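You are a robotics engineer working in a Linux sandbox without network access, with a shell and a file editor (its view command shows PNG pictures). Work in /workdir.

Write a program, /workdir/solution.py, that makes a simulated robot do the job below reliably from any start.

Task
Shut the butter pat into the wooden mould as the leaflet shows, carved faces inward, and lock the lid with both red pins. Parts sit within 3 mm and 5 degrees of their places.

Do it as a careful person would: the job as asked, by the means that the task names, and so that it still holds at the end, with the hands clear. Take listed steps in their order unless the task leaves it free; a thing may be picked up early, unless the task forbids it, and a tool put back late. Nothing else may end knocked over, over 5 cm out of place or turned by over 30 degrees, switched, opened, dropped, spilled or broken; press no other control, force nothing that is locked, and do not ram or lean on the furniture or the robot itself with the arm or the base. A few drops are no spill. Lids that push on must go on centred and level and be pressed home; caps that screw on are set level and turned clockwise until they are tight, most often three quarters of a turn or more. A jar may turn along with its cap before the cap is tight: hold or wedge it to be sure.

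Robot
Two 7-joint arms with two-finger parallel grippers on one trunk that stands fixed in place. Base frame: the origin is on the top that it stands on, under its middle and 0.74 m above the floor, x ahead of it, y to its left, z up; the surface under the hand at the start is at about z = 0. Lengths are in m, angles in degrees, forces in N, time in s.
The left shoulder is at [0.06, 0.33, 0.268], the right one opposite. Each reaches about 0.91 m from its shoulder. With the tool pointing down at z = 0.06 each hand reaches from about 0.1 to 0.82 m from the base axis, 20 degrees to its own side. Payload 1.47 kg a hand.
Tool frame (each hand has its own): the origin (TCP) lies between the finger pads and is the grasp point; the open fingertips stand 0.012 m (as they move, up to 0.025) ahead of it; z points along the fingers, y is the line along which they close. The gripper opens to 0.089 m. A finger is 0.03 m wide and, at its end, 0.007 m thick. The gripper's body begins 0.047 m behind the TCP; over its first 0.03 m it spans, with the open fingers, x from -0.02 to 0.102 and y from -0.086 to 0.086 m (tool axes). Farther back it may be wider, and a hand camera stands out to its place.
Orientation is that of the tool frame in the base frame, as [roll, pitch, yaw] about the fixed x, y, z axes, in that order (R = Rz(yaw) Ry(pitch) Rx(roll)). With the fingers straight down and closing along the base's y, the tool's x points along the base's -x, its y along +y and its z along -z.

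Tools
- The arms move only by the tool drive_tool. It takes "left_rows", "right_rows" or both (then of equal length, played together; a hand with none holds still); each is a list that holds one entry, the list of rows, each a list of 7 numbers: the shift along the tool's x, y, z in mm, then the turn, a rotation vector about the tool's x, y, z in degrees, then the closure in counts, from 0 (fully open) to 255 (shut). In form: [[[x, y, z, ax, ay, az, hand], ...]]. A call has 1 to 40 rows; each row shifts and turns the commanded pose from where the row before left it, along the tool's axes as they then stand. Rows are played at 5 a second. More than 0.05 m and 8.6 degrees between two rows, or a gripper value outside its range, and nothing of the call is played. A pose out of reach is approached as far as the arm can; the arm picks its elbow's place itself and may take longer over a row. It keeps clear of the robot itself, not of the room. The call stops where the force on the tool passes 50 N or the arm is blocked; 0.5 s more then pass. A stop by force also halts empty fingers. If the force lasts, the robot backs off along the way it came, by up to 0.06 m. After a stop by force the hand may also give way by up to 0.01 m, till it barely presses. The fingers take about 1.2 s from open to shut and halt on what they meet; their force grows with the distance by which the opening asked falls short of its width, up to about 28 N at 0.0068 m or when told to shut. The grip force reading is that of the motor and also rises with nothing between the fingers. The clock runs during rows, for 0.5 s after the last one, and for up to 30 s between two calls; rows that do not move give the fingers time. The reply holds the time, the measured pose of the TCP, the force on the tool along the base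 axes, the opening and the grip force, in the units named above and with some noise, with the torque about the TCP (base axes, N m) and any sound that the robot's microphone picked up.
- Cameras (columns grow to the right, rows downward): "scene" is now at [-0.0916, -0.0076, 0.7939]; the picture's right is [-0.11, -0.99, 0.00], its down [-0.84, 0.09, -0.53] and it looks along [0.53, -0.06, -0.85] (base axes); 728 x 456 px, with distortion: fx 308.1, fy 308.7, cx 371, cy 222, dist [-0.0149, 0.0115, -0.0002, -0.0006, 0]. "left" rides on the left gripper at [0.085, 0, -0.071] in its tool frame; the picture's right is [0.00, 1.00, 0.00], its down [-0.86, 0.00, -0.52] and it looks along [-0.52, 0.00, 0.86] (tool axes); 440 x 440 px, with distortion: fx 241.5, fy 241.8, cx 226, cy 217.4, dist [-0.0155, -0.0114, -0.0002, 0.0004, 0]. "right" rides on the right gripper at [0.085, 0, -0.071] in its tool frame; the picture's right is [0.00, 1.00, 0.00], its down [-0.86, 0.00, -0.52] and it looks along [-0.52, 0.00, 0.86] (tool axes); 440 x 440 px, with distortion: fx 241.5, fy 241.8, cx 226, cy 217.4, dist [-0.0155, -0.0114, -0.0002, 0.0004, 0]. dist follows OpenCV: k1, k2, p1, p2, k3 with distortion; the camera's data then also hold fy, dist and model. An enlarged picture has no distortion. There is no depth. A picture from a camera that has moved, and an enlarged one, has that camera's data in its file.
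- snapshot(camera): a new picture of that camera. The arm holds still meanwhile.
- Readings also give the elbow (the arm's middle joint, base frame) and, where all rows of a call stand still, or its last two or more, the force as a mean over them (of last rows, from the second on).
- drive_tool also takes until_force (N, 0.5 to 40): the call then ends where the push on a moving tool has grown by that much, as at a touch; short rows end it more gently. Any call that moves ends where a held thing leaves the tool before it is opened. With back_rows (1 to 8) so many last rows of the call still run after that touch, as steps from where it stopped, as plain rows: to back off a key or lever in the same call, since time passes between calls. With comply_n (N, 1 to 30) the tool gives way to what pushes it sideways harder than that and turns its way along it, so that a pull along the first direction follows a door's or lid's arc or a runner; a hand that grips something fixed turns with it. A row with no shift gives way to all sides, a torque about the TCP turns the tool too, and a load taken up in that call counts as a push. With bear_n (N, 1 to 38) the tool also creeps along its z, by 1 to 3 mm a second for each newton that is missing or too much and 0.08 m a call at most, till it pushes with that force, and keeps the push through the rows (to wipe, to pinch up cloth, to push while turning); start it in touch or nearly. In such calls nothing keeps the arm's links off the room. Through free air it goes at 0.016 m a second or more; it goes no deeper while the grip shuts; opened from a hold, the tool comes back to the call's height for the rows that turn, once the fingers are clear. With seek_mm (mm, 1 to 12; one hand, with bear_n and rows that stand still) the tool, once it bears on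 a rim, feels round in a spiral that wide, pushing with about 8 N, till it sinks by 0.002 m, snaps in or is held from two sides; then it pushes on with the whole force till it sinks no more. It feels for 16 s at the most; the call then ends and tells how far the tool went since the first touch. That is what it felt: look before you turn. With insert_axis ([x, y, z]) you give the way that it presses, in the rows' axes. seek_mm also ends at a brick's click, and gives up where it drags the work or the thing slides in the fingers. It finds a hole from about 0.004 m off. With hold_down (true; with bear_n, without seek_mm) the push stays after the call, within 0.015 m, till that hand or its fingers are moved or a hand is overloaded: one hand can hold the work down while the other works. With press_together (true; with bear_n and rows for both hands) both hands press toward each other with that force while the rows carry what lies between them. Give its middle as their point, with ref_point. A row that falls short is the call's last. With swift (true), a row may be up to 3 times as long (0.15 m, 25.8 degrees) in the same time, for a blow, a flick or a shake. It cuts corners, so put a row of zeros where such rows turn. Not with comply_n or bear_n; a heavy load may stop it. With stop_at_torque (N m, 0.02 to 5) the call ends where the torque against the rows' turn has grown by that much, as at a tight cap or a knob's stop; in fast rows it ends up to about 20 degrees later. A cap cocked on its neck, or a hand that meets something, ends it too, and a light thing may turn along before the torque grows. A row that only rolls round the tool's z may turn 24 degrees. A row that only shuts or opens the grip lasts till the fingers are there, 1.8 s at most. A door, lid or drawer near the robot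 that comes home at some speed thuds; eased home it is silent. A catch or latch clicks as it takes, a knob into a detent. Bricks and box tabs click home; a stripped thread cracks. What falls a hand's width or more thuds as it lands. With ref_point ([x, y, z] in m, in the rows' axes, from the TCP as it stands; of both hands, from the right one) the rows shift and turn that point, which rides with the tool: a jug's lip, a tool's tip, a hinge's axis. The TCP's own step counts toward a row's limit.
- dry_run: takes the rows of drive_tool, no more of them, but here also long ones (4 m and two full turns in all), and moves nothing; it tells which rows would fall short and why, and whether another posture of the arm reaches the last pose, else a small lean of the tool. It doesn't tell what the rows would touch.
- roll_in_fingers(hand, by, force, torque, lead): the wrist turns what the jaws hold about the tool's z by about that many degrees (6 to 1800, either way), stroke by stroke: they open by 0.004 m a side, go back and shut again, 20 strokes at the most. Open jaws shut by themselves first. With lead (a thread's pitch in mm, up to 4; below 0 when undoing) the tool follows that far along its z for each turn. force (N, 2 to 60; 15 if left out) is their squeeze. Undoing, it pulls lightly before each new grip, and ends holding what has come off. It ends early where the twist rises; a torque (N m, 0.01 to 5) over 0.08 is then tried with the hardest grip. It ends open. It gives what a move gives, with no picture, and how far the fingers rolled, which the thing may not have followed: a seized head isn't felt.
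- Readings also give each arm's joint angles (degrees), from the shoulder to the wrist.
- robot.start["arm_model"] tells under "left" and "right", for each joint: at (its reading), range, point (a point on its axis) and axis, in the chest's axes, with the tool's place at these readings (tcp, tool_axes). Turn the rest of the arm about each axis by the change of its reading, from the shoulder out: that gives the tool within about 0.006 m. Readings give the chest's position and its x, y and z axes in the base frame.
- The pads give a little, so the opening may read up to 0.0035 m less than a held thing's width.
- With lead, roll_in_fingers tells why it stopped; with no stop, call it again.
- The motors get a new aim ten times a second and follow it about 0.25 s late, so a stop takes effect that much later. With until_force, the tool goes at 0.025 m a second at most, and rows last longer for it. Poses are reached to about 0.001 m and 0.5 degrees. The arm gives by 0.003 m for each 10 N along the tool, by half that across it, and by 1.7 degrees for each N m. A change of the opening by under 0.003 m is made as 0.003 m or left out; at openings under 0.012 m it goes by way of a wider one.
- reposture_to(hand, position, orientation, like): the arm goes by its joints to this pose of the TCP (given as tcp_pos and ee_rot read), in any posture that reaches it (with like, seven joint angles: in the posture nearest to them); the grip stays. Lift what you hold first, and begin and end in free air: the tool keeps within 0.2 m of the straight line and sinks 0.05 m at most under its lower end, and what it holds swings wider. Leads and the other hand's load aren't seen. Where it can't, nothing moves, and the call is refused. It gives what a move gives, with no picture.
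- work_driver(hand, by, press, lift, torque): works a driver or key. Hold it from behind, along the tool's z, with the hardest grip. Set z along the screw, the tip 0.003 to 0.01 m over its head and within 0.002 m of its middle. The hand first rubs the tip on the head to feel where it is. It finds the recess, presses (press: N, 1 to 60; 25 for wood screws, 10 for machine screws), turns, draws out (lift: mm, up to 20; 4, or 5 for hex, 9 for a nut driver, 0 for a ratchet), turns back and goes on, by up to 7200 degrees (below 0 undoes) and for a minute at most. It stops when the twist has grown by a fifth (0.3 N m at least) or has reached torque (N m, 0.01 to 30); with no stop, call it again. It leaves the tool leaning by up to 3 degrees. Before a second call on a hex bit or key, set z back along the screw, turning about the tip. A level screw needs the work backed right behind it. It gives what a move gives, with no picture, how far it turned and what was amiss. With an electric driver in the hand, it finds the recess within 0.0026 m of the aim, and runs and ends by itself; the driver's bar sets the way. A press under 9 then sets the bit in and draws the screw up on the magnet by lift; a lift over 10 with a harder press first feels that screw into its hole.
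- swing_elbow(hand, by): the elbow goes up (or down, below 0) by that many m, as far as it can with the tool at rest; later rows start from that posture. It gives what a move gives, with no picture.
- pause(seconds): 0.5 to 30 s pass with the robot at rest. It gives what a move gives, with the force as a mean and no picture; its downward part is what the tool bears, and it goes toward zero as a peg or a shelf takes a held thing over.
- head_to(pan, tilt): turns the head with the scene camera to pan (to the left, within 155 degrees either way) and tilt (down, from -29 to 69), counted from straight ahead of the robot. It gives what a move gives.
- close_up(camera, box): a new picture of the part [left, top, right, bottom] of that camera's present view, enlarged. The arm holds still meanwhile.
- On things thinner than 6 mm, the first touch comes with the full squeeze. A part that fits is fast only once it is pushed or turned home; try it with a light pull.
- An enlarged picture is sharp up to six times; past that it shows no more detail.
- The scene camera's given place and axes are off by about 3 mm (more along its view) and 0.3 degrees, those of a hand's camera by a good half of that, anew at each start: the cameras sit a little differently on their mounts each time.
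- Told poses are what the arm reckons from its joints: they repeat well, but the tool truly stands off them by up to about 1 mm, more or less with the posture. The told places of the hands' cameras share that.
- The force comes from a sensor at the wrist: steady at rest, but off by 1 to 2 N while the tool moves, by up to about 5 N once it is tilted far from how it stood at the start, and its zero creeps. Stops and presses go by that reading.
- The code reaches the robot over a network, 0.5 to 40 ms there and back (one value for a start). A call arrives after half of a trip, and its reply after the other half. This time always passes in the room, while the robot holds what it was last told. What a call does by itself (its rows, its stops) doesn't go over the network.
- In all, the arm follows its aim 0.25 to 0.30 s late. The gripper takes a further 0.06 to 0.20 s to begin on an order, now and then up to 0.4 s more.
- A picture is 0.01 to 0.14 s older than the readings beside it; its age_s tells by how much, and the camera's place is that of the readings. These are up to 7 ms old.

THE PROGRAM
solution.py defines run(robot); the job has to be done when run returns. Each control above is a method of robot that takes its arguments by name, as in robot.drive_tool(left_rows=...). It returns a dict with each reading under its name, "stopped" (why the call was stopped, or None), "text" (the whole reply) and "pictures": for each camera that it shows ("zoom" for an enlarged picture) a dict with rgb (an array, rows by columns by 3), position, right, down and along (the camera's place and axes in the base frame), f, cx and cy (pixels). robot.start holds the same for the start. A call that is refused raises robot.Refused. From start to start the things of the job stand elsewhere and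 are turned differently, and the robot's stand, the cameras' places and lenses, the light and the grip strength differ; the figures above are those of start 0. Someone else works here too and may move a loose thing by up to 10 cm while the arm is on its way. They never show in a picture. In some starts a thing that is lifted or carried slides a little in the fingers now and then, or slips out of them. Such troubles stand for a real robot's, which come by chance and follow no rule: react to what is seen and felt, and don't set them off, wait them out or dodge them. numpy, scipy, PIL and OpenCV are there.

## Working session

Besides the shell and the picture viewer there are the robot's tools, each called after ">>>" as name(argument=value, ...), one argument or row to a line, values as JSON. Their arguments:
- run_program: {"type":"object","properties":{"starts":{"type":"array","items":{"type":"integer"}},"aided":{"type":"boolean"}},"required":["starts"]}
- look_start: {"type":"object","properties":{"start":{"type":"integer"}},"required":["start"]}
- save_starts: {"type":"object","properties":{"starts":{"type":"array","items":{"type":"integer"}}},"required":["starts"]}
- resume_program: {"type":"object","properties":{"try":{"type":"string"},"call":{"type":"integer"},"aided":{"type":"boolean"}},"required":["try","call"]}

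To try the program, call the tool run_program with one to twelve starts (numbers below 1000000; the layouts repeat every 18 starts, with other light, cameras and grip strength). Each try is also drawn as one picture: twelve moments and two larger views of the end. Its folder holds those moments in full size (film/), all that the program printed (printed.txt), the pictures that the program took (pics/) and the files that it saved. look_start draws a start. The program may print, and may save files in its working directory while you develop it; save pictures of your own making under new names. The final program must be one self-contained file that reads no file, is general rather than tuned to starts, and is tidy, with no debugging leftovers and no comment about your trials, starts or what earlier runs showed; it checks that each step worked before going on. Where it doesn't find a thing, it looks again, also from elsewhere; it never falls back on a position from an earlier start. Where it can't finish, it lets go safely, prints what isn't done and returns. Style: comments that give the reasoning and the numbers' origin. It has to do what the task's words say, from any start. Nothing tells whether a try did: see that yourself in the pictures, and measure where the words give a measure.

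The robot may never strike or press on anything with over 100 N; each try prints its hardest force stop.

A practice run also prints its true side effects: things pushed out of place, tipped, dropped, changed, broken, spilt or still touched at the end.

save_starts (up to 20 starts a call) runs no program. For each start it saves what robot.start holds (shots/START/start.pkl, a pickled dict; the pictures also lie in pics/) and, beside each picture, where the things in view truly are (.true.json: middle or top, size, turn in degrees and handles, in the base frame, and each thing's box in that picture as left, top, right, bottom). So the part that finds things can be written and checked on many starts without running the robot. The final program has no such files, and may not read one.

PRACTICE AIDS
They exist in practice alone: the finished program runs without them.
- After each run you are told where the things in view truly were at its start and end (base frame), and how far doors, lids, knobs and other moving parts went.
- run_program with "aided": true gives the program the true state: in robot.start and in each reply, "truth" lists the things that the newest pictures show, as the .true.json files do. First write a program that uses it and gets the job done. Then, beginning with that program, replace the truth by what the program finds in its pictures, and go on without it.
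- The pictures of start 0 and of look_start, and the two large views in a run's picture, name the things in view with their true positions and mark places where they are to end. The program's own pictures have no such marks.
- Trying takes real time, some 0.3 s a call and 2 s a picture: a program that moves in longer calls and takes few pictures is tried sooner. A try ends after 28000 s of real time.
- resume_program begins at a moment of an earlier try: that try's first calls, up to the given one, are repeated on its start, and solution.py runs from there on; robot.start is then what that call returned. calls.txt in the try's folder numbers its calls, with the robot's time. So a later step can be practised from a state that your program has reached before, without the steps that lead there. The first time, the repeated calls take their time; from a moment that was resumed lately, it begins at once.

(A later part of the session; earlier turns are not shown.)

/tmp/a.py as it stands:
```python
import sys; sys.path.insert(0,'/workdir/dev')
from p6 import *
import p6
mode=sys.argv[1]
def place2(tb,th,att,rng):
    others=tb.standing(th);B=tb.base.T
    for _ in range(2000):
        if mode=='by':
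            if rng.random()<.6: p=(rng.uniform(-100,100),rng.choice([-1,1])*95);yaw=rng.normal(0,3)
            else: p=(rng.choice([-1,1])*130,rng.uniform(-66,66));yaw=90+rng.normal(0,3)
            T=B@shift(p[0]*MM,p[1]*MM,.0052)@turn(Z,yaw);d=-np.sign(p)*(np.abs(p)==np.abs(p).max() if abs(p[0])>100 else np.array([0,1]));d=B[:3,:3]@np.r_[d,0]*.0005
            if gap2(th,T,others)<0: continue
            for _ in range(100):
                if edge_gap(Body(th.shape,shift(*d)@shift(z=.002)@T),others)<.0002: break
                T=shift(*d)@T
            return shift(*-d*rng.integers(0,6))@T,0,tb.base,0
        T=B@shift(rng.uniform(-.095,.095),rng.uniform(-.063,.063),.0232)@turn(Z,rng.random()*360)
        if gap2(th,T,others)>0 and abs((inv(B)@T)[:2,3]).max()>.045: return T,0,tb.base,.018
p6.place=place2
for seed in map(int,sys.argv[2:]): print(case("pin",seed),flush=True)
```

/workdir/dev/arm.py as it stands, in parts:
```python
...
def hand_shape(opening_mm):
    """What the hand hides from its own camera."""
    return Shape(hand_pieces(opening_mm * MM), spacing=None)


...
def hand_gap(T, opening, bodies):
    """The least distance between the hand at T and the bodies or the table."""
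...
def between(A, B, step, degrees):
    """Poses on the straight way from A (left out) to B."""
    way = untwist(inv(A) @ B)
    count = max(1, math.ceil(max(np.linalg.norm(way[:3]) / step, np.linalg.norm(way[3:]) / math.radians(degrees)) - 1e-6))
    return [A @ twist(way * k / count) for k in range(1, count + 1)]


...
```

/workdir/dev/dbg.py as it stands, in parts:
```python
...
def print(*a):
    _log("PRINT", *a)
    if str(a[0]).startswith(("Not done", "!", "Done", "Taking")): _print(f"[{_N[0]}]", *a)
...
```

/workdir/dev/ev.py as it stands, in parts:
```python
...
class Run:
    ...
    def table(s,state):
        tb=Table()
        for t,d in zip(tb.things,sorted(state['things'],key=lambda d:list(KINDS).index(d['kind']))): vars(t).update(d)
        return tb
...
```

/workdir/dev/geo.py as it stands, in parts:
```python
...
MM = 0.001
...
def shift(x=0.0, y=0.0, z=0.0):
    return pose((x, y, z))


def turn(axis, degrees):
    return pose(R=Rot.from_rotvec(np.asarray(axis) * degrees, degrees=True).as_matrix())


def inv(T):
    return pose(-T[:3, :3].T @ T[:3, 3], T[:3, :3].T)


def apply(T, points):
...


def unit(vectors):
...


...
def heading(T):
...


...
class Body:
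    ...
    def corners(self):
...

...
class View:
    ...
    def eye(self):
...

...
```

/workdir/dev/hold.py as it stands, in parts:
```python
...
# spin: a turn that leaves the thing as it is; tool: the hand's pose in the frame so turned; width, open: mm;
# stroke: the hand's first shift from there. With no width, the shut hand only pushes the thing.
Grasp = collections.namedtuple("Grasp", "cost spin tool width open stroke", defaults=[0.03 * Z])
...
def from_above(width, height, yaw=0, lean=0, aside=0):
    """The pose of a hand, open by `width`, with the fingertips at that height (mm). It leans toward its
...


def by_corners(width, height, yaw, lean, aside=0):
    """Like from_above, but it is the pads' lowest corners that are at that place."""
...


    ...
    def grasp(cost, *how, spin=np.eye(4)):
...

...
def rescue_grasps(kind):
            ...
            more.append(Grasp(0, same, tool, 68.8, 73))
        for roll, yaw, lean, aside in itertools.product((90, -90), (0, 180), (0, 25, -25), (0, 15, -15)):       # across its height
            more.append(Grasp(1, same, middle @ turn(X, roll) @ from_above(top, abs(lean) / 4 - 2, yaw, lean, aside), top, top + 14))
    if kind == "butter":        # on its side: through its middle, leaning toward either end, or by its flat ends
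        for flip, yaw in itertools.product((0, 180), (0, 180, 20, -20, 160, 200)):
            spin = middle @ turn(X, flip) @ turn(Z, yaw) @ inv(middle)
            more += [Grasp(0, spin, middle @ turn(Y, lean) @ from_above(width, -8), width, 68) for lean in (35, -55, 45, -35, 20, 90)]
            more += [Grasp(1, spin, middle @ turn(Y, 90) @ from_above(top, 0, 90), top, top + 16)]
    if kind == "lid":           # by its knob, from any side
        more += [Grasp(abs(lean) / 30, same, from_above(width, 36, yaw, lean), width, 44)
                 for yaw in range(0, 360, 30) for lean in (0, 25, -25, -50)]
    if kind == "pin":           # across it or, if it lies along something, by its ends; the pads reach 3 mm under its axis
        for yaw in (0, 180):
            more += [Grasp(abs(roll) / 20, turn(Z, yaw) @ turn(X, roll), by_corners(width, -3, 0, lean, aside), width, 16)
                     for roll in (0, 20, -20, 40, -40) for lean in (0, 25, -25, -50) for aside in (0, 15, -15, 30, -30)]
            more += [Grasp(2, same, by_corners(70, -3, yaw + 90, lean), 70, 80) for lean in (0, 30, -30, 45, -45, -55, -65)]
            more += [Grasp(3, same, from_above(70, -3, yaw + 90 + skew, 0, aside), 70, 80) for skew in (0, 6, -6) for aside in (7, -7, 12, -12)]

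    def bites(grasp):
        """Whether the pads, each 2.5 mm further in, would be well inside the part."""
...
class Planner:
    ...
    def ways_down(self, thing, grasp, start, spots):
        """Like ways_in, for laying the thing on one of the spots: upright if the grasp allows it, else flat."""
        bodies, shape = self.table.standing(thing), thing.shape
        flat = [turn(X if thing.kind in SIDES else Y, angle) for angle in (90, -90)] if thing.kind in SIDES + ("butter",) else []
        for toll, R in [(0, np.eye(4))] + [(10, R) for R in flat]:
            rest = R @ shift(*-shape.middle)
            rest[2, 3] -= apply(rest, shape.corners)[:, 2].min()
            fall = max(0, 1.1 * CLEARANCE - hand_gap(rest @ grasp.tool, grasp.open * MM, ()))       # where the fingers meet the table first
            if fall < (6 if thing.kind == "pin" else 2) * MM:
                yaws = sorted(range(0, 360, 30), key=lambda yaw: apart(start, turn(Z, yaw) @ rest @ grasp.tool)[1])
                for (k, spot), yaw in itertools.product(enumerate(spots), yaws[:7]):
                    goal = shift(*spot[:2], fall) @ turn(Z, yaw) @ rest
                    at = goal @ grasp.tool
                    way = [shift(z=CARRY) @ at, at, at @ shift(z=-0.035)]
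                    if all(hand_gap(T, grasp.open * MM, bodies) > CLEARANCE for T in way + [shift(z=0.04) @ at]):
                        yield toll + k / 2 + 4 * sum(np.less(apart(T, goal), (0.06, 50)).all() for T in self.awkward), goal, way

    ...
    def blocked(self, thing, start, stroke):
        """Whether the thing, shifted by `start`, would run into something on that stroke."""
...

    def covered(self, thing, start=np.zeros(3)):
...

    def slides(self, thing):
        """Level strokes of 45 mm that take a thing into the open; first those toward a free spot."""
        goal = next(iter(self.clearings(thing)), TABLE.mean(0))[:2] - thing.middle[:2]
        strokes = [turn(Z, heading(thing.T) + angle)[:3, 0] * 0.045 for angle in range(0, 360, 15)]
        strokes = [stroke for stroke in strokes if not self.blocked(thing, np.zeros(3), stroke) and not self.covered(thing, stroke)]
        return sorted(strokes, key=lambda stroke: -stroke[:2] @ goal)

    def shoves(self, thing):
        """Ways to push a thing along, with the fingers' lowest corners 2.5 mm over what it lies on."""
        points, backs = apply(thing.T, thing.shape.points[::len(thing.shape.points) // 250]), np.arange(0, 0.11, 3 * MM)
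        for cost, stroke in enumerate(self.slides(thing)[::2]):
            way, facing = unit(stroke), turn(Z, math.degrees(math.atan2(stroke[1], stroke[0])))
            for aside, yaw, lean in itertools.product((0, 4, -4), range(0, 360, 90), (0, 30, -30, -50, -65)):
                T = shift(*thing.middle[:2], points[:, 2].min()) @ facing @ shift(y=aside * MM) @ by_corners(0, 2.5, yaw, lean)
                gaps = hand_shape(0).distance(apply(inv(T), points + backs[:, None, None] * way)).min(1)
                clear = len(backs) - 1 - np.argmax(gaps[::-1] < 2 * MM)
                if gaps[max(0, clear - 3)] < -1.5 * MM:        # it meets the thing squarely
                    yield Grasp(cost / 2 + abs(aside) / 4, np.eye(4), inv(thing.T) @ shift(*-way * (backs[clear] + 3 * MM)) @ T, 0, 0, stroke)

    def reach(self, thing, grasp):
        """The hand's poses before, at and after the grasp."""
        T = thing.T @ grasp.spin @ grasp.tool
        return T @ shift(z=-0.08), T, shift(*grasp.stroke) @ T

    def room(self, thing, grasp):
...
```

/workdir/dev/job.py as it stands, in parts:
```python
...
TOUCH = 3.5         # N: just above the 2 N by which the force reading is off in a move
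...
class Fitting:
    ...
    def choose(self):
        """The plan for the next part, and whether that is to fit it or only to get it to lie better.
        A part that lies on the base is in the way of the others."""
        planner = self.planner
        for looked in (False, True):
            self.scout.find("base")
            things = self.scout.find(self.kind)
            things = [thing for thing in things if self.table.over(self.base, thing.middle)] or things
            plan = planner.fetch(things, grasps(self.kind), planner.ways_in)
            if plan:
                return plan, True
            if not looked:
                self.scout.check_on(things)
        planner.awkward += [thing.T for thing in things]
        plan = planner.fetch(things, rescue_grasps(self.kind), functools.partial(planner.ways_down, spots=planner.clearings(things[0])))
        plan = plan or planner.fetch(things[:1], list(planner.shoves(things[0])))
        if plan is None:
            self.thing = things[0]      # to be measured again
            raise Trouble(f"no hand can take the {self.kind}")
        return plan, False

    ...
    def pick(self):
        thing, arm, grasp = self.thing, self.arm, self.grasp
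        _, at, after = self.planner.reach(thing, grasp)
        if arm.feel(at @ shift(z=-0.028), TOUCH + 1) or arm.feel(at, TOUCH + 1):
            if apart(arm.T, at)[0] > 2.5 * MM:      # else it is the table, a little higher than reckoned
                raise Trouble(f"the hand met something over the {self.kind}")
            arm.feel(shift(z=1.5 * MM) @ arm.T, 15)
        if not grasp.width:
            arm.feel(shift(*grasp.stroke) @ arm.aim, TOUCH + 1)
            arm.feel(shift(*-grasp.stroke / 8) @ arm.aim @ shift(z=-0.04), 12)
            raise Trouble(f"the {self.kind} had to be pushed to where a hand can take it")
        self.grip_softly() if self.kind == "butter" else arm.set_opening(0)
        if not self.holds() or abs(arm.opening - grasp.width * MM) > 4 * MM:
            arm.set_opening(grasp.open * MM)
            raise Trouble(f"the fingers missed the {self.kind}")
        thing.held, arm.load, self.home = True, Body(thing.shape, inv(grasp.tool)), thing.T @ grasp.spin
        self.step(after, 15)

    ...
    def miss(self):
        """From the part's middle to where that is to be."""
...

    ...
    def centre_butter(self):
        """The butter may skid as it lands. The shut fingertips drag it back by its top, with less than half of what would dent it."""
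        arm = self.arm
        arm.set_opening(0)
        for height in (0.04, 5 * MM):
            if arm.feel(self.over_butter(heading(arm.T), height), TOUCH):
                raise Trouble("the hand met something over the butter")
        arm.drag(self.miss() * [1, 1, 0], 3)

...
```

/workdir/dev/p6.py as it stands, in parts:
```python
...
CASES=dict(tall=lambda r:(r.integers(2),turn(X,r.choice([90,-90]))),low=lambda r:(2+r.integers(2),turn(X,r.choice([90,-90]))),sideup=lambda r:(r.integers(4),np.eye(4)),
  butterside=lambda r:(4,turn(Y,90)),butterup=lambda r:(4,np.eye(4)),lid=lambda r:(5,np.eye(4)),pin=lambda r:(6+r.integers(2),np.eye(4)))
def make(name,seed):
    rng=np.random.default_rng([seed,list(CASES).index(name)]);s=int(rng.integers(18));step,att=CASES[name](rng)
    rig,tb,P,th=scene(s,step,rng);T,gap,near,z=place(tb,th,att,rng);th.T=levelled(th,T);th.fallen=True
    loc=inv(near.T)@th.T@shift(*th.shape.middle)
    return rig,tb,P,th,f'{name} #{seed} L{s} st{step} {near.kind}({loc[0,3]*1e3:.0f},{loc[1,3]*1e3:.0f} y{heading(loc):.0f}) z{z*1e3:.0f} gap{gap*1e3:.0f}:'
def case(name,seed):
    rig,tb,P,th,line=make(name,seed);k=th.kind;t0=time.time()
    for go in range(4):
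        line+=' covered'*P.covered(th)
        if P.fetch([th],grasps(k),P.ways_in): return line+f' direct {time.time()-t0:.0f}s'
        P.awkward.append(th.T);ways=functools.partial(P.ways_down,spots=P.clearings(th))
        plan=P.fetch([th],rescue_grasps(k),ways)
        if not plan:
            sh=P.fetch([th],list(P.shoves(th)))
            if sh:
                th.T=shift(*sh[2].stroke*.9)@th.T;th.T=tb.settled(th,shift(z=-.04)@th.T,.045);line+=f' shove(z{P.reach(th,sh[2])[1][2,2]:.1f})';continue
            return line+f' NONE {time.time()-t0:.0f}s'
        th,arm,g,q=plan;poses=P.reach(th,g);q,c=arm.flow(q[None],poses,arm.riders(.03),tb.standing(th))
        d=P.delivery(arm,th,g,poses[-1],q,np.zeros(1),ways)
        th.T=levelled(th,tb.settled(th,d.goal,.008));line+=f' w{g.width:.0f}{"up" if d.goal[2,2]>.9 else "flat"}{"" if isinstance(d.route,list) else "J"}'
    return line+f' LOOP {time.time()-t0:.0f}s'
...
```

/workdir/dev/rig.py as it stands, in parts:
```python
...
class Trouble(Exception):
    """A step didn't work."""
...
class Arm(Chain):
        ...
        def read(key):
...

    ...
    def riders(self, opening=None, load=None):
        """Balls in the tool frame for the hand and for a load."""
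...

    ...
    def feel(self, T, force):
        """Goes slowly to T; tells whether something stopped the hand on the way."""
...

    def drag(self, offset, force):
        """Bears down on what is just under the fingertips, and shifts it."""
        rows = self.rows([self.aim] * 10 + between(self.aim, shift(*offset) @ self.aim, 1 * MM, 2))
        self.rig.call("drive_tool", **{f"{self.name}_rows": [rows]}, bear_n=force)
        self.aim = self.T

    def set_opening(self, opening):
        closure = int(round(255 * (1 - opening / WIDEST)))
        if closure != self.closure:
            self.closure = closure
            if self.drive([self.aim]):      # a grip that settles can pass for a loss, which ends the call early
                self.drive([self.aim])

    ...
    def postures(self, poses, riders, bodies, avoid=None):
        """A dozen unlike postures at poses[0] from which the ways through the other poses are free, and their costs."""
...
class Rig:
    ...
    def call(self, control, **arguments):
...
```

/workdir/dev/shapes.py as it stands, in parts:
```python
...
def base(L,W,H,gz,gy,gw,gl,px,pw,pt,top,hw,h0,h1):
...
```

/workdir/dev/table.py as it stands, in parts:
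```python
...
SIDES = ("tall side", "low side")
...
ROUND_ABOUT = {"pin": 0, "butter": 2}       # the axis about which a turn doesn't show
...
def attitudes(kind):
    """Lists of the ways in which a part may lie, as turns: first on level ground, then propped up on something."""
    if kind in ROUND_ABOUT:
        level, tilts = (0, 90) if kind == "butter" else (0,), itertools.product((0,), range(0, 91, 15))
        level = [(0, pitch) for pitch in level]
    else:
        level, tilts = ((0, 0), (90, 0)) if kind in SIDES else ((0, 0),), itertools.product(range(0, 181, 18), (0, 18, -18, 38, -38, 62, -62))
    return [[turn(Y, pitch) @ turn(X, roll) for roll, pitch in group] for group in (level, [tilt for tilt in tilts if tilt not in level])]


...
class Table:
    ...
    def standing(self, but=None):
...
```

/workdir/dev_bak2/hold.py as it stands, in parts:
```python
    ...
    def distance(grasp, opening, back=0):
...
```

```bash
cd /workdir/dev; sed '$d' /tmp/a.py > /tmp/c.py; cat >> /tmp/c.py <<'E'
for seed in map(int,sys.argv[2:]):
    rig,tb,P,th,line=make('pin',seed);print(line);B=inv(tb.base.T)
    print('  slides',[int(round(math.degrees(math.atan2(*(B[:3,:3]@s)[1::-1])))) for s in P.slides(th)])
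    rows=[(P.room(th,g),g,P.reach(th,g)) for g in P.shoves(th)];print('  ',len(rows))
    for room,g,poses in sorted(rows,key=lambda r:-r[0])[:5]:
        n=[len(a.postures(poses,a.riders(g.open*MM),tb.standing(th))[0]) for a in rig.arms]
        gaps={o.kind:round(min(hand_gap(T,0,[o]) for T in poses[1:])*1e3,1) for o in tb.standing(th)}
        print('  ',g.cost,'stroke',B[:3,:3]@g.stroke*1e3,'z',(B@poses[1])[:3,2],'x',(B@poses[1])[:3,0],f'room{room*1e3:.1f}',n,min(gaps,key=gaps.get))
E
export OMP_NUM_THREADS=1; python3 /tmp/c.py by 8 5 16 22 32 & python3 /tmp/c.py on 1 2 8 12 > /tmp/o2; wait; cat /tmp/o2
```

```text
pin #8 L0 st7 base(-63,74 y-2) z0 gap0:
  slides [28, 13, 43, -2, 58, 73, 88, 103, 118, 133, 148, 163, 178]
   348
   4.0 stroke [-44.96   1.83   0.  ] z [-0.03 -0.77 -0.64] x [-0.03 -0.64  0.77] room-0.5 [5, 10] base
   3.0 stroke [-44.96   1.83   0.  ] z [-0.04 -0.91 -0.42] x [-0.02 -0.42  0.91] room-0.7 [5, 0] rack
   4.0 stroke [-44.96   1.83   0.  ] z [-0.04 -0.91 -0.42] x [-0.02 -0.42  0.91] room-1.9 [4, 0] rack
   4.0 stroke [-44.96   1.83   0.  ] z [-0.04 -0.91 -0.42] x [-0.02 -0.42  0.91] room-3.0 [5, 0] base
   3.0 stroke [-44.96   1.83   0.  ] z [-0.03 -0.77 -0.64] x [-0.03 -0.64  0.77] room-3.4 [5, 11] base
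pin #5 L0 st7 base(111,-26 y97) z0 gap0:
  slides [52, 67, 37, 82, 22, 7, -8, -23, -38, -53, -68, -83]
   314
   3.5 stroke [ 16.54 -41.85   0.  ] z [-0.84 -0.33 -0.42] x [-0.39 -0.16  0.91] room-3.8 [0, 0] base
   0.0 stroke [27.97 35.25  0.  ] z [-0. -0. -1.] x [ 0.78 -0.62  0.  ] room-4.3 [10, 11] base
   1.0 stroke [27.97 35.25  0.  ] z [-0. -0. -1.] x [ 0.78 -0.62  0.  ] room-4.3 [10, 12] base
   1.0 stroke [27.97 35.25  0.  ] z [-0. -0. -1.] x [ 0.78 -0.62  0.  ] room-4.3 [10, 10] base
   1.5 stroke [36.14 26.81  0.  ] z [-0. -0. -1.] x [ 0.6 -0.8  0. ] room-4.3 [10, 10] base
pin #16 L11 st7 base(107,47 y87) z0 gap0:
  slides [-78, 87, -63, 72, -48, 57, -33, 42, -18, 27, -3, 12]
   289
   1.0 stroke [  9.39 -44.01   0.  ] z [-0.89 -0.19 -0.42] x [-0.41 -0.09  0.91] room1.1 [0, 0] base
   0.0 stroke [  9.39 -44.01   0.  ] z [-0.89 -0.19 -0.42] x [-0.41 -0.09  0.91] room-0.4 [0, 0] base
   1.0 stroke [  9.39 -44.01   0.  ] z [-0.75 -0.16 -0.64] x [-0.63 -0.13  0.77] room-0.5 [0, 0] base
   1.0 stroke [  9.39 -44.01   0.  ] z [-0. -0. -1.] x [ 0.21 -0.98  0.  ] room-1.1 [0, 11] base
   1.0 stroke [  9.39 -44.01   0.  ] z [ 0.16 -0.75 -0.64] x [ 0.13 -0.63  0.77] room-1.2 [0, 0] base
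pin #22 L13 st7 base(106,47 y91) z0 gap0:
  slides [91, 76, 61, 46, 31, 16, 1, -14, -29, -89, -44, -74, -59]
   344
   1.0 stroke [-0.45 45.    0.  ] z [-0.91 -0.01 -0.42] x [-0.42 -0.    0.91] room2.3 [0, 0] base
   4.0 stroke [ 22.89 -38.75   0.  ] z [ 0. -0. -1.] x [0.86 0.51 0.  ] room-0.4 [11, 10] base
   1.0 stroke [-0.45 45.    0.  ] z [-0.77 -0.01 -0.64] x [-0.64 -0.01  0.77] room-0.5 [0, 0] base
   0.0 stroke [-0.45 45.    0.  ] z [-0.91 -0.01 -0.42] x [-0.42 -0.    0.91] room-0.7 [0, 0] base
   3.0 stroke [ 22.89 -38.75   0.  ] z [ 0.46 -0.78 -0.42] x [ 0.21 -0.36  0.91] room-1.3 [5, 7] low side
pin #32 L12 st7 base(108,-35 y91) z0 gap0:
  slides [31, 16, 46, 1, 61, -14, 76, -29, 91, -44, -59, -74, -89]
   323
   3.0 stroke [-0.55 45.    0.  ] z [-0.91 -0.01 -0.42] x [-0.42 -0.01  0.91] room3.2 [9, 0] leaflet
   4.0 stroke [  0.55 -45.     0.  ] z [-0.91 -0.01 -0.42] x [-0.42 -0.01  0.91] room3.2 [9, 0] leaflet
   2.0 stroke [-0.55 45.    0.  ] z [-0.91 -0.01 -0.42] x [-0.42 -0.01  0.91] room1.4 [9, 0] base
   3.0 stroke [  0.55 -45.     0.  ] z [-0.91 -0.01 -0.42] x [-0.42 -0.01  0.91] room0.8 [9, 0] base
   2.5 stroke [11.12 43.61  0.  ] z [ 0.22  0.88 -0.42] x [0.1  0.41 0.91] room-0.1 [5, 4] base
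pin #1 L13 st6 base(65,-22 y114) z18 gap0:
  slides [-66]
   60
   1.0 stroke [ 18.19 -41.16   0.  ] z [-0.83 -0.37 -0.42] x [-0.39 -0.17  0.91] room-4.7 [0, 0] base
   0.0 stroke [ 18.19 -41.16   0.  ] z [-0.83 -0.37 -0.42] x [-0.39 -0.17  0.91] room-4.7 [0, 0] base
   1.0 stroke [ 18.19 -41.16   0.  ] z [-0.83 -0.37 -0.42] x [-0.39 -0.17  0.91] room-4.7 [0, 0] base
   1.0 stroke [ 18.19 -41.16   0.  ] z [-0.7  -0.31 -0.64] x [-0.59 -0.26  0.77] room-5.0 [0, 0] base
   1.0 stroke [ 18.19 -41.16   0.  ] z [ 0.37 -0.83 -0.42] x [ 0.17 -0.39  0.91] room-5.0 [6, 7] butter
pin #2 L3 st7 base(82,-35 y-45) z18 gap0:
  slides [-75, -60, -45, -30, -15, 0]
   122
   1.0 stroke [ 11.42 -43.53   0.  ] z [-0.88 -0.23 -0.42] x [-0.41 -0.11  0.91] room-3.9 [0, 0] base
   2.0 stroke [ 43.4  -11.88   0.  ] z [ 0.24  0.87 -0.42] x [0.11 0.41 0.91] room-4.5 [0, 0] tall side
   2.0 stroke [ 43.4  -11.88   0.  ] z [ 0.24  0.87 -0.42] x [0.11 0.41 0.91] room-4.9 [0, 0] tall side
   2.0 stroke [ 43.4  -11.88   0.  ] z [ 0.2   0.74 -0.64] x [0.17 0.62 0.77] room-4.9 [3, 0] tall side
   1.5 stroke [ 31.65 -31.99   0.  ] z [-0.64  0.64 -0.42] x [-0.3   0.3   0.91] room-4.9 [0, 0] tall side
pin #8 L0 st7 base(-93,-18 y-66) z18 gap0:
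  slides [129, 144, 159, -81, 174, -96, -171, -111, -156, -126, -141]
   324
   1.0 stroke [-28.01  35.22   0.  ] z [ 0.71  0.56 -0.42] x [0.33 0.26 0.91] room-0.3 [0, 0] tall side
   1.0 stroke [-28.01  35.22   0.  ] z [-0.56  0.71 -0.42] x [-0.26  0.33  0.91] room-0.6 [0, 0] lid
   2.5 stroke [-44.51  -6.65   0.  ] z [ 0.9   0.13 -0.42] x [0.42 0.06 0.91] room-0.9 [0, 0] base
   2.5 stroke [-44.51  -6.65   0.  ] z [ 0.76  0.11 -0.64] x [0.64 0.1  0.77] room-1.1 [0, 0] base
   2.0 stroke [-44.71   5.09   0.  ] z [ 0.9  -0.1  -0.42] x [ 0.42 -0.05  0.91] room-1.7 [0, 0] base
pin #12 L2 st6 base(-82,-36 y39) z18 gap0:
  slides [-111, -126, -141, -156, -171]
   113
   1.5 stroke [-35.03 -28.25   0.  ] z [ 0.57 -0.71 -0.42] x [ 0.27 -0.33  0.91] room-4.8 [0, 0] base
   2.0 stroke [-44.46  -6.95   0.  ] z [-0.12  0.76 -0.64] x [-0.1   0.64  0.77] room-4.9 [6, 11] base
   2.0 stroke [-44.46  -6.95   0.  ] z [-0.14  0.9  -0.42] x [-0.07  0.42  0.91] room-4.9 [7, 5] base
   1.0 stroke [-44.46  -6.95   0.  ] z [-0.14  0.9  -0.42] x [-0.07  0.42  0.91] room-5.0 [7, 3] base
   0.5 stroke [-35.03 -28.25   0.  ] z [ 0.71  0.57 -0.42] x [0.33 0.27 0.91] room-5.0 [0, 0] base
```

```bash
cd /workdir; python3 - <<'E'
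p='dev/hold.py'; s=open(p).read()
s=s.replace("With no width, the shut hand only pushes the thing.","With no width, the shut hand only drags the thing.")
old=s[s.index('    def slides(self, thing)'):s.index('    def reach(self, thing, grasp)')]
new='''    def slides(self, thing):
        """Level strokes of 45 mm that take a thing into the open. The best end 0.2 m from the base's
        middle: there the mould isn't in the hand's way, and the arms still reach well."""
        strokes = [turn(Z, heading(thing.T) + angle)[:3, 0] * 0.045 for angle in range(0, 360, 15)]
        strokes = [stroke for stroke in strokes if not self.blocked(thing, np.zeros(3), stroke) and not self.covered(thing, stroke)]
        return sorted(strokes, key=lambda stroke: abs(np.linalg.norm((thing.middle + stroke - self.table.base.middle)[:2]) - 0.2))

    def drags(self, thing):
        """Ways to drag a thing by its top; the shut fingertips start 3 mm over it."""
        points = apply(thing.T, thing.shape.points[::len(thing.shape.points) // 250])
        top, lifts, hands = thing.corners[:, 2].max(), np.arange(-1, 30) * MM, []
        spots = apply(thing.T, thing.shape.middle + np.array([(0, 0, 0), (0.8, 0, 0), (-0.8, 0, 0)]) * thing.shape.high)
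        for spot, yaw, aside, lean, roll in itertools.product(spots, range(0, 360, 90), (0, 12, -12), (0, 15, -15, -40), (0, 35, -35)):
            T = shift(*spot[:2], top) @ turn(Z, heading(thing.T) + yaw) @ turn(X, roll) @ from_above(0, 0, 0, lean) @ shift(aside * MM)
            gaps = hand_shape(0).distance(apply(inv(T), points - lifts[:, None, None] * Z))
            touch = len(lifts) - 1 - np.argmax(gaps.min(1)[::-1] < 0)
            if gaps[touch].min() < 0 and points[gaps[touch].argmin(), 2] > top - 1.5 * MM:      # lower down it would skid off
                hands.append((abs(roll) / 35, inv(thing.T) @ shift(z=lifts[touch] + 4 * MM) @ T))
        strokes = self.slides(thing)
        if thing.kind == "pin":     # across its axis it soon rolls from under the fingers
            strokes.sort(key=lambda stroke: abs(unit(stroke) @ thing.T[:3, 0]) < 0.9)
        return [Grasp(2 * k + cost, np.eye(4), tool, 0, 0, stroke) for k, stroke in enumerate(strokes[:6]) for cost, tool in hands]

'''
s=s.replace(old,new); open(p,'w').write(s)
p='dev/job.py'; s=open(p).read()
s=s.replace("list(planner.shoves(things[0]))","planner.drags(things[0])")
s=s.replace('''            arm.feel(shift(*grasp.stroke) @ arm.aim, TOUCH + 1)
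            arm.feel(shift(*-grasp.stroke / 8) @ arm.aim @ shift(z=-0.04), 12)
            raise Trouble(f"the {self.kind} had to be pushed to where a hand can take it")''','''            arm.drag(grasp.stroke)
            arm.feel(arm.aim @ shift(z=-0.04), 12)
            raise Trouble(f"the {self.kind} had to be dragged to where a hand can take it")''')
s=s.replace('''        """The butter may skid as it lands. The shut fingertips drag it back by its top, with less than half of what would dent it."""''','''        """The butter may skid as it lands. The shut fingertips drag it back by its top."""''')
s=s.replace("arm.drag(self.miss() * [1, 1, 0], 3)","arm.drag(self.miss() * [1, 1, 0])")
open(p,'w').write(s)
p='dev/rig.py'; s=open(p).read()
old=s[s.index('    def drag(self'):s.index('    def set_opening')]
new='''    def drag(self, offset):
        """Bears down on what is just under the fingertips, with less than half of what would dent the butter, and shifts it."""
        step = max(1 * MM, np.linalg.norm(offset) / 30)     # a call has 40 rows at most
        rows = self.rows([self.aim] * 10 + between(self.aim, shift(*offset) @ self.aim, step, 2))
        self.rig.call("drive_tool", **{f"{self.name}_rows": [rows]}, bear_n=3)
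        self.aim = self.T

'''
s=s.replace(old,new); open(p,'w').write(s)
p='dev/p6.py'; s=open(p).read()
s=s.replace("list(P.shoves(th))","P.drags(th)").replace("shove(z","drag(z")
open(p,'w').write(s)
E
cd dev; export OMP_NUM_THREADS=1 OPENBLAS_NUM_THREADS=1
(timeout 520 python3 /tmp/a.py by 5 8 11 14 16 20 22 25 32 34 35 37 > /tmp/mc1.txt 2>&1 &) ; timeout 520 python3 /tmp/a.py on 1 2 8 12 17 34 > /tmp/mc2.txt 2>&1; timeout 200 python3 -c "
from p6 import *
for a in (('pin',21),('pin',76),('butterside',19)): print(case(*a),flush=True)"; sleep 60; cat /tmp/mc1.txt /tmp/mc2.txt
```

```text
pin #21 L8 st7 board(75,-31 y-1) z10 gap0: drag(z-0.8) drag(z-0.8) w10up direct 50s
pin #76 L1 st7 base(-52,-73 y-3) z0 gap0: drag(z-1.0) w10up direct 27s
butterside #19 L15 st4 base(-42,103 y73) z0 gap7: drag(z-0.8) w56flat w56up direct 35s
pin #5 L0 st7 base(111,-26 y97) z0 gap0: drag(z-1.0) direct 22s
pin #8 L0 st7 base(-63,74 y-2) z0 gap0: drag(z-1.0) w10up direct 27s
pin #11 L10 st6 base(-107,-32 y87) z0 gap0: drag(z-0.8) w10up direct 37s
pin #14 L3 st6 base(109,26 y88) z0 gap0: drag(z-0.8) w10up direct 36s
pin #16 L11 st7 base(107,47 y87) z0 gap0: drag(z-1.0) direct 21s
pin #20 L7 st7 base(108,20 y88) z0 gap0: drag(z-1.0) w10up direct 25s
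pin #22 L13 st7 base(106,47 y91) z0 gap0: drag(z-0.8) direct 24s
pin #25 L5 st6 base(-111,-7 y94) z0 gap0: drag(z-0.8) w10up direct 37s
pin #32 L12 st7 base(108,-35 y91) z0 gap0: drag(z-1.0) direct 20s
pin #34 L9 st6 base(-109,-11 y92) z0 gap0: drag(z-1.0) w10up direct 30s
pin #35 L1 st7 base(-57,-73 y1) z0 gap0: drag(z-1.0) w10up direct 29s
pin #37 L4 st6 base(-108,9 y91) z0 gap0: drag(z-1.0) w10up direct 27s
pin #1 L13 st6 base(65,-22 y114) z18 gap0: covered drag(z-0.8) direct 23s
pin #2 L3 st7 base(82,-35 y-45) z18 gap0: covered drag(z-1.0) direct 53s
pin #8 L0 st7 base(-93,-18 y-66) z18 gap0: covered drag(z-0.8) w10up direct 34s
pin #12 L2 st6 base(-82,-36 y39) z18 gap0: covered drag(z-0.8) direct 33s
pin #17 L12 st6 base(-87,-31 y136) z18 gap0: covered drag(z-0.8) drag(z-0.8) w10up direct 104s
pin #34 L9 st6 base(80,-36 y-139) z18 gap0: covered drag(z-1.0) w10up direct 41s
```

```bash
cd /workdir; python3 - <<'E'
p='dev/hold.py'; s=open(p).read()
old=s[s.index('    if kind == "lid":           # by its knob'):s.index('    if kind == "pin":           # across it')]
new='''    if kind == "lid":           # by its knob from any side; upside down by its plug, to be stood on its edge first
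        more += [Grasp(abs(lean) / 30, same, from_above(width, 36, yaw, lean), width, 44)
                 for yaw in range(0, 360, 30) for lean in (0, 25, -25, 45, -50)]
        more += [Grasp(1, same, turn(X, 180) @ by_corners(66, -7.5, yaw, lean, aside), 66, 78)
                 for yaw in (90, 270) for lean in (0, 25, 40, -25, -40, -55) for aside in (0, 20, -20)]
'''
s=s.replace(old,new)
s=s.replace('''        flat = [turn(X if thing.kind in SIDES else Y, angle) for angle in (90, -90)] if thing.kind in SIDES + ("butter",) else []
        for toll, R in [(0, np.eye(4))] + [(10, R) for R in flat]:''','''        tipped = [turn(Y if thing.kind == "butter" else X, angle) for angle in (90, -90) if thing.kind != "pin"]
        for toll, R in [(0, np.eye(4))] + [(10, R) for R in tipped]:''')
s=s.replace("upright if the grasp allows it, else flat.","upright if the grasp allows it, else on its side.")
open(p,'w').write(s)
p='dev/table.py'; s=open(p).read()
old=s[s.index('    if kind in ROUND_ABOUT:\n        level, tilts'):s.index('    return [[turn(Y, pitch)')]
new='''    if kind in ROUND_ABOUT:
        level, tilts = [(0, 0)] + [(0, 90)] * (kind == "butter"), itertools.product((0,), range(0, 91, 15))
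    else:
        level, tilts = [(0, 0), (90, 0)], itertools.product(range(0, 181, 18), (0, 18, -18, 38, -38, 62, -62))
'''
s=s.replace(old,new); open(p,'w').write(s)
p='dev/p6.py'; s=open(p).read()
s=s.replace("pin=lambda r:(6+r.integers(2),np.eye(4)))","pin=lambda r:(6+r.integers(2),np.eye(4)),\n  lidover=lambda r:(5,[turn(X,180),turn(X,141),turn(Y,162),turn(X,90)][r.integers(4)]))")
s=s.replace("f'{name} #{seed} L{s}","f'{name} #{seed} u{th.T[2,2]:.1f} L{s}")
open(p,'w').write(s)
E
cd dev; export OMP_NUM_THREADS=1 OPENBLAS_NUM_THREADS=1
(timeout 420 python3 p6.py 0 8 lidover > /tmp/mc1.txt 2>&1 &) ; timeout 420 python3 p6.py 8 16 lidover > /tmp/mc2.txt 2>&1; sleep 40; cat /tmp/mc1.txt /tmp/mc2.txt
```

```text
lidover #0 u-1.0 L14 st5 base(-61,-126 y44) z0 gap1: w66flat w30up direct 21s
lidover #1 u-0.8 L14 st5 board(-155,-51 y64) z0 gap9: w66flat direct 10s
lidover #2 u-1.0 L11 st5 board(-88,72 y84) z10 gap0: drag(z-0.8) drag(z-0.8) drag(z-0.8) drag(z-0.8) LOOP 67s
lidover #3 u-1.0 L9 st5 base(82,5 y-87) z115 gap0: w66flat w66flat w66flat w66flat LOOP 33s
lidover #4 u0.0 L15 st5 board(-121,-25 y93) z0 gap1: direct 0s
lidover #5 u-1.0 L5 st5 board(-139,-74 y127) z0 gap-0: w66flat w30up direct 26s
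lidover #6 u-1.0 L14 st5 board(-136,-4 y-158) z0 gap1: w66flat direct 11s
lidover #7 u-1.0 L1 st5 board(-94,51 y39) z10 gap0: w66flat w30up direct 21s
lidover #8 u-1.0 L13 st5 board(-48,50 y-71) z10 gap0: w66flat w66flat w66flatJ w30upJ LOOP 19s
lidover #9 u-1.0 L9 st5 board(-23,99 y-41) z10 gap0: w66flat w30up direct 29s
lidover #10 u-1.0 L5 st5 board(61,58 y-31) z10 gap1: w66flat w30up direct 17s
lidover #11 u-1.0 L12 st5 board(-151,-27 y-80) z0 gap0: w66flat w30up direct 24s
lidover #12 u-0.8 L5 st5 board(23,24 y-65) z10 gap0: w66flat direct 8s
lidover #13 u-0.8 L11 st5 board(-149,7 y111) z0 gap0: drag(z-0.8) drag(z-0.8) drag(z-0.8) drag(z-0.8) LOOP 60s
lidover #14 u-0.8 L1 st5 board(-137,42 y95) z0 gap-1: w66flat w30up direct 17s
lidover #15 u-0.8 L11 st5 board(-20,53 y68) z10 gap0: drag(z-0.8) drag(z-0.8) drag(z-0.8) drag(z-0.8) LOOP 69s
```

```bash
cd /workdir; ls; ls dev; cat dev/b.sh; wc -l dev/geo.py dev/parts.py dev/see.py dev/table.py dev/arm.py dev/rig.py dev/hold.py dev/job.py; cat dev/drop.py
```

```text
__pycache__
dev
dev_bak1
dev_bak2
pics
runs
shots
solution.py
start0
tab.py
arm.py
b.sh
build.py
c1.py
c2.py
d2.py
data.py
dbg.py
dims.py
drop.py
e1.py
e2.py
e3.py
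ev.py
f1.py
f2.py
f3.py
fing.py
geo.py
h1.py
h2.py
hold.py
job.py
job_v1.py
job_v2.py
k1.py
kin.py
lg.sh
mont.py
mot.py
p1.py
p2.py
p3.py
p4.py
p5.py
p6.py
parts.py
q1.py
q2.py
q3.py
q4.py
q5.py
rect.py
rig.py
rs.py
see.py
shapes.py
st.py
t1.py
t2.py
t3.py
table.py
tr.py
x1.py
x2.py
x3.py
#!/bin/bash
cd /workdir; python3 dev/build.py geo parts see table arm rig hold job $@; python3 -m py_compile solution.py && wc -l solution.py
   318 dev/geo.py
    61 dev/parts.py
   153 dev/see.py
   318 dev/table.py
   219 dev/arm.py
   296 dev/rig.py
   370 dev/hold.py
   617 dev/job.py
  2352 total
from job import *


# dev only: drops the carried part on the way
GOES = 24
_DROPS = collections.Counter(); _RNG = [None]; _ARMED = [None]
_MAXDROPS = {"tall side": 1, "low side": 1, "butter": 1, "lid": 1, "pin": 1}
_bring = Fitting.bring
def _drop_bring(self):
    if _RNG[0] is None: _RNG[0] = np.random.default_rng(int(abs(self.rig.robot.start["left_tcp_pos"][0]) * 1e4))
    _ARMED[0] = self if _DROPS[self.kind] < _MAXDROPS[self.kind] and _RNG[0].random() < 0.8 else None
    try: _bring(self)
    finally: _ARMED[0] = None
Fitting.bring = _drop_bring
_move = Arm.move
def _drop_move(self, *poses):
    f = _ARMED[0]
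    if f is None or f.arm is not self or len(poses) < 3: return _move(self, *poses)
    _ARMED[0] = None; _DROPS[f.kind] += 1
    way = [T for A, B in zip((self.aim,) + poses, poses) for T in between(A, B, 0.025, 7)]
    k = int(_RNG[0].integers(1, len(way))); way = way + [way[-1]] * 3
    if k > 30: self.drive(way[:k - 20]); way = way[k - 20:]; k = 20
    rows = self.rows(way[:k + 3])
    for row in rows[k:]: row[6] = int(round(255 * (1 - (f.grasp.width + 8) * MM / WIDEST)))
    self.rig.call("drive_tool", **{f"{self.name}_rows": [rows]}); self.aim = way[k + 2]
    self.drive([self.aim] * 4)
    _log("DROPPED", f.kind, k, len(way) - 3)
    raise Trouble(f"dropped the {f.kind}")
Arm.move = _drop_move
```

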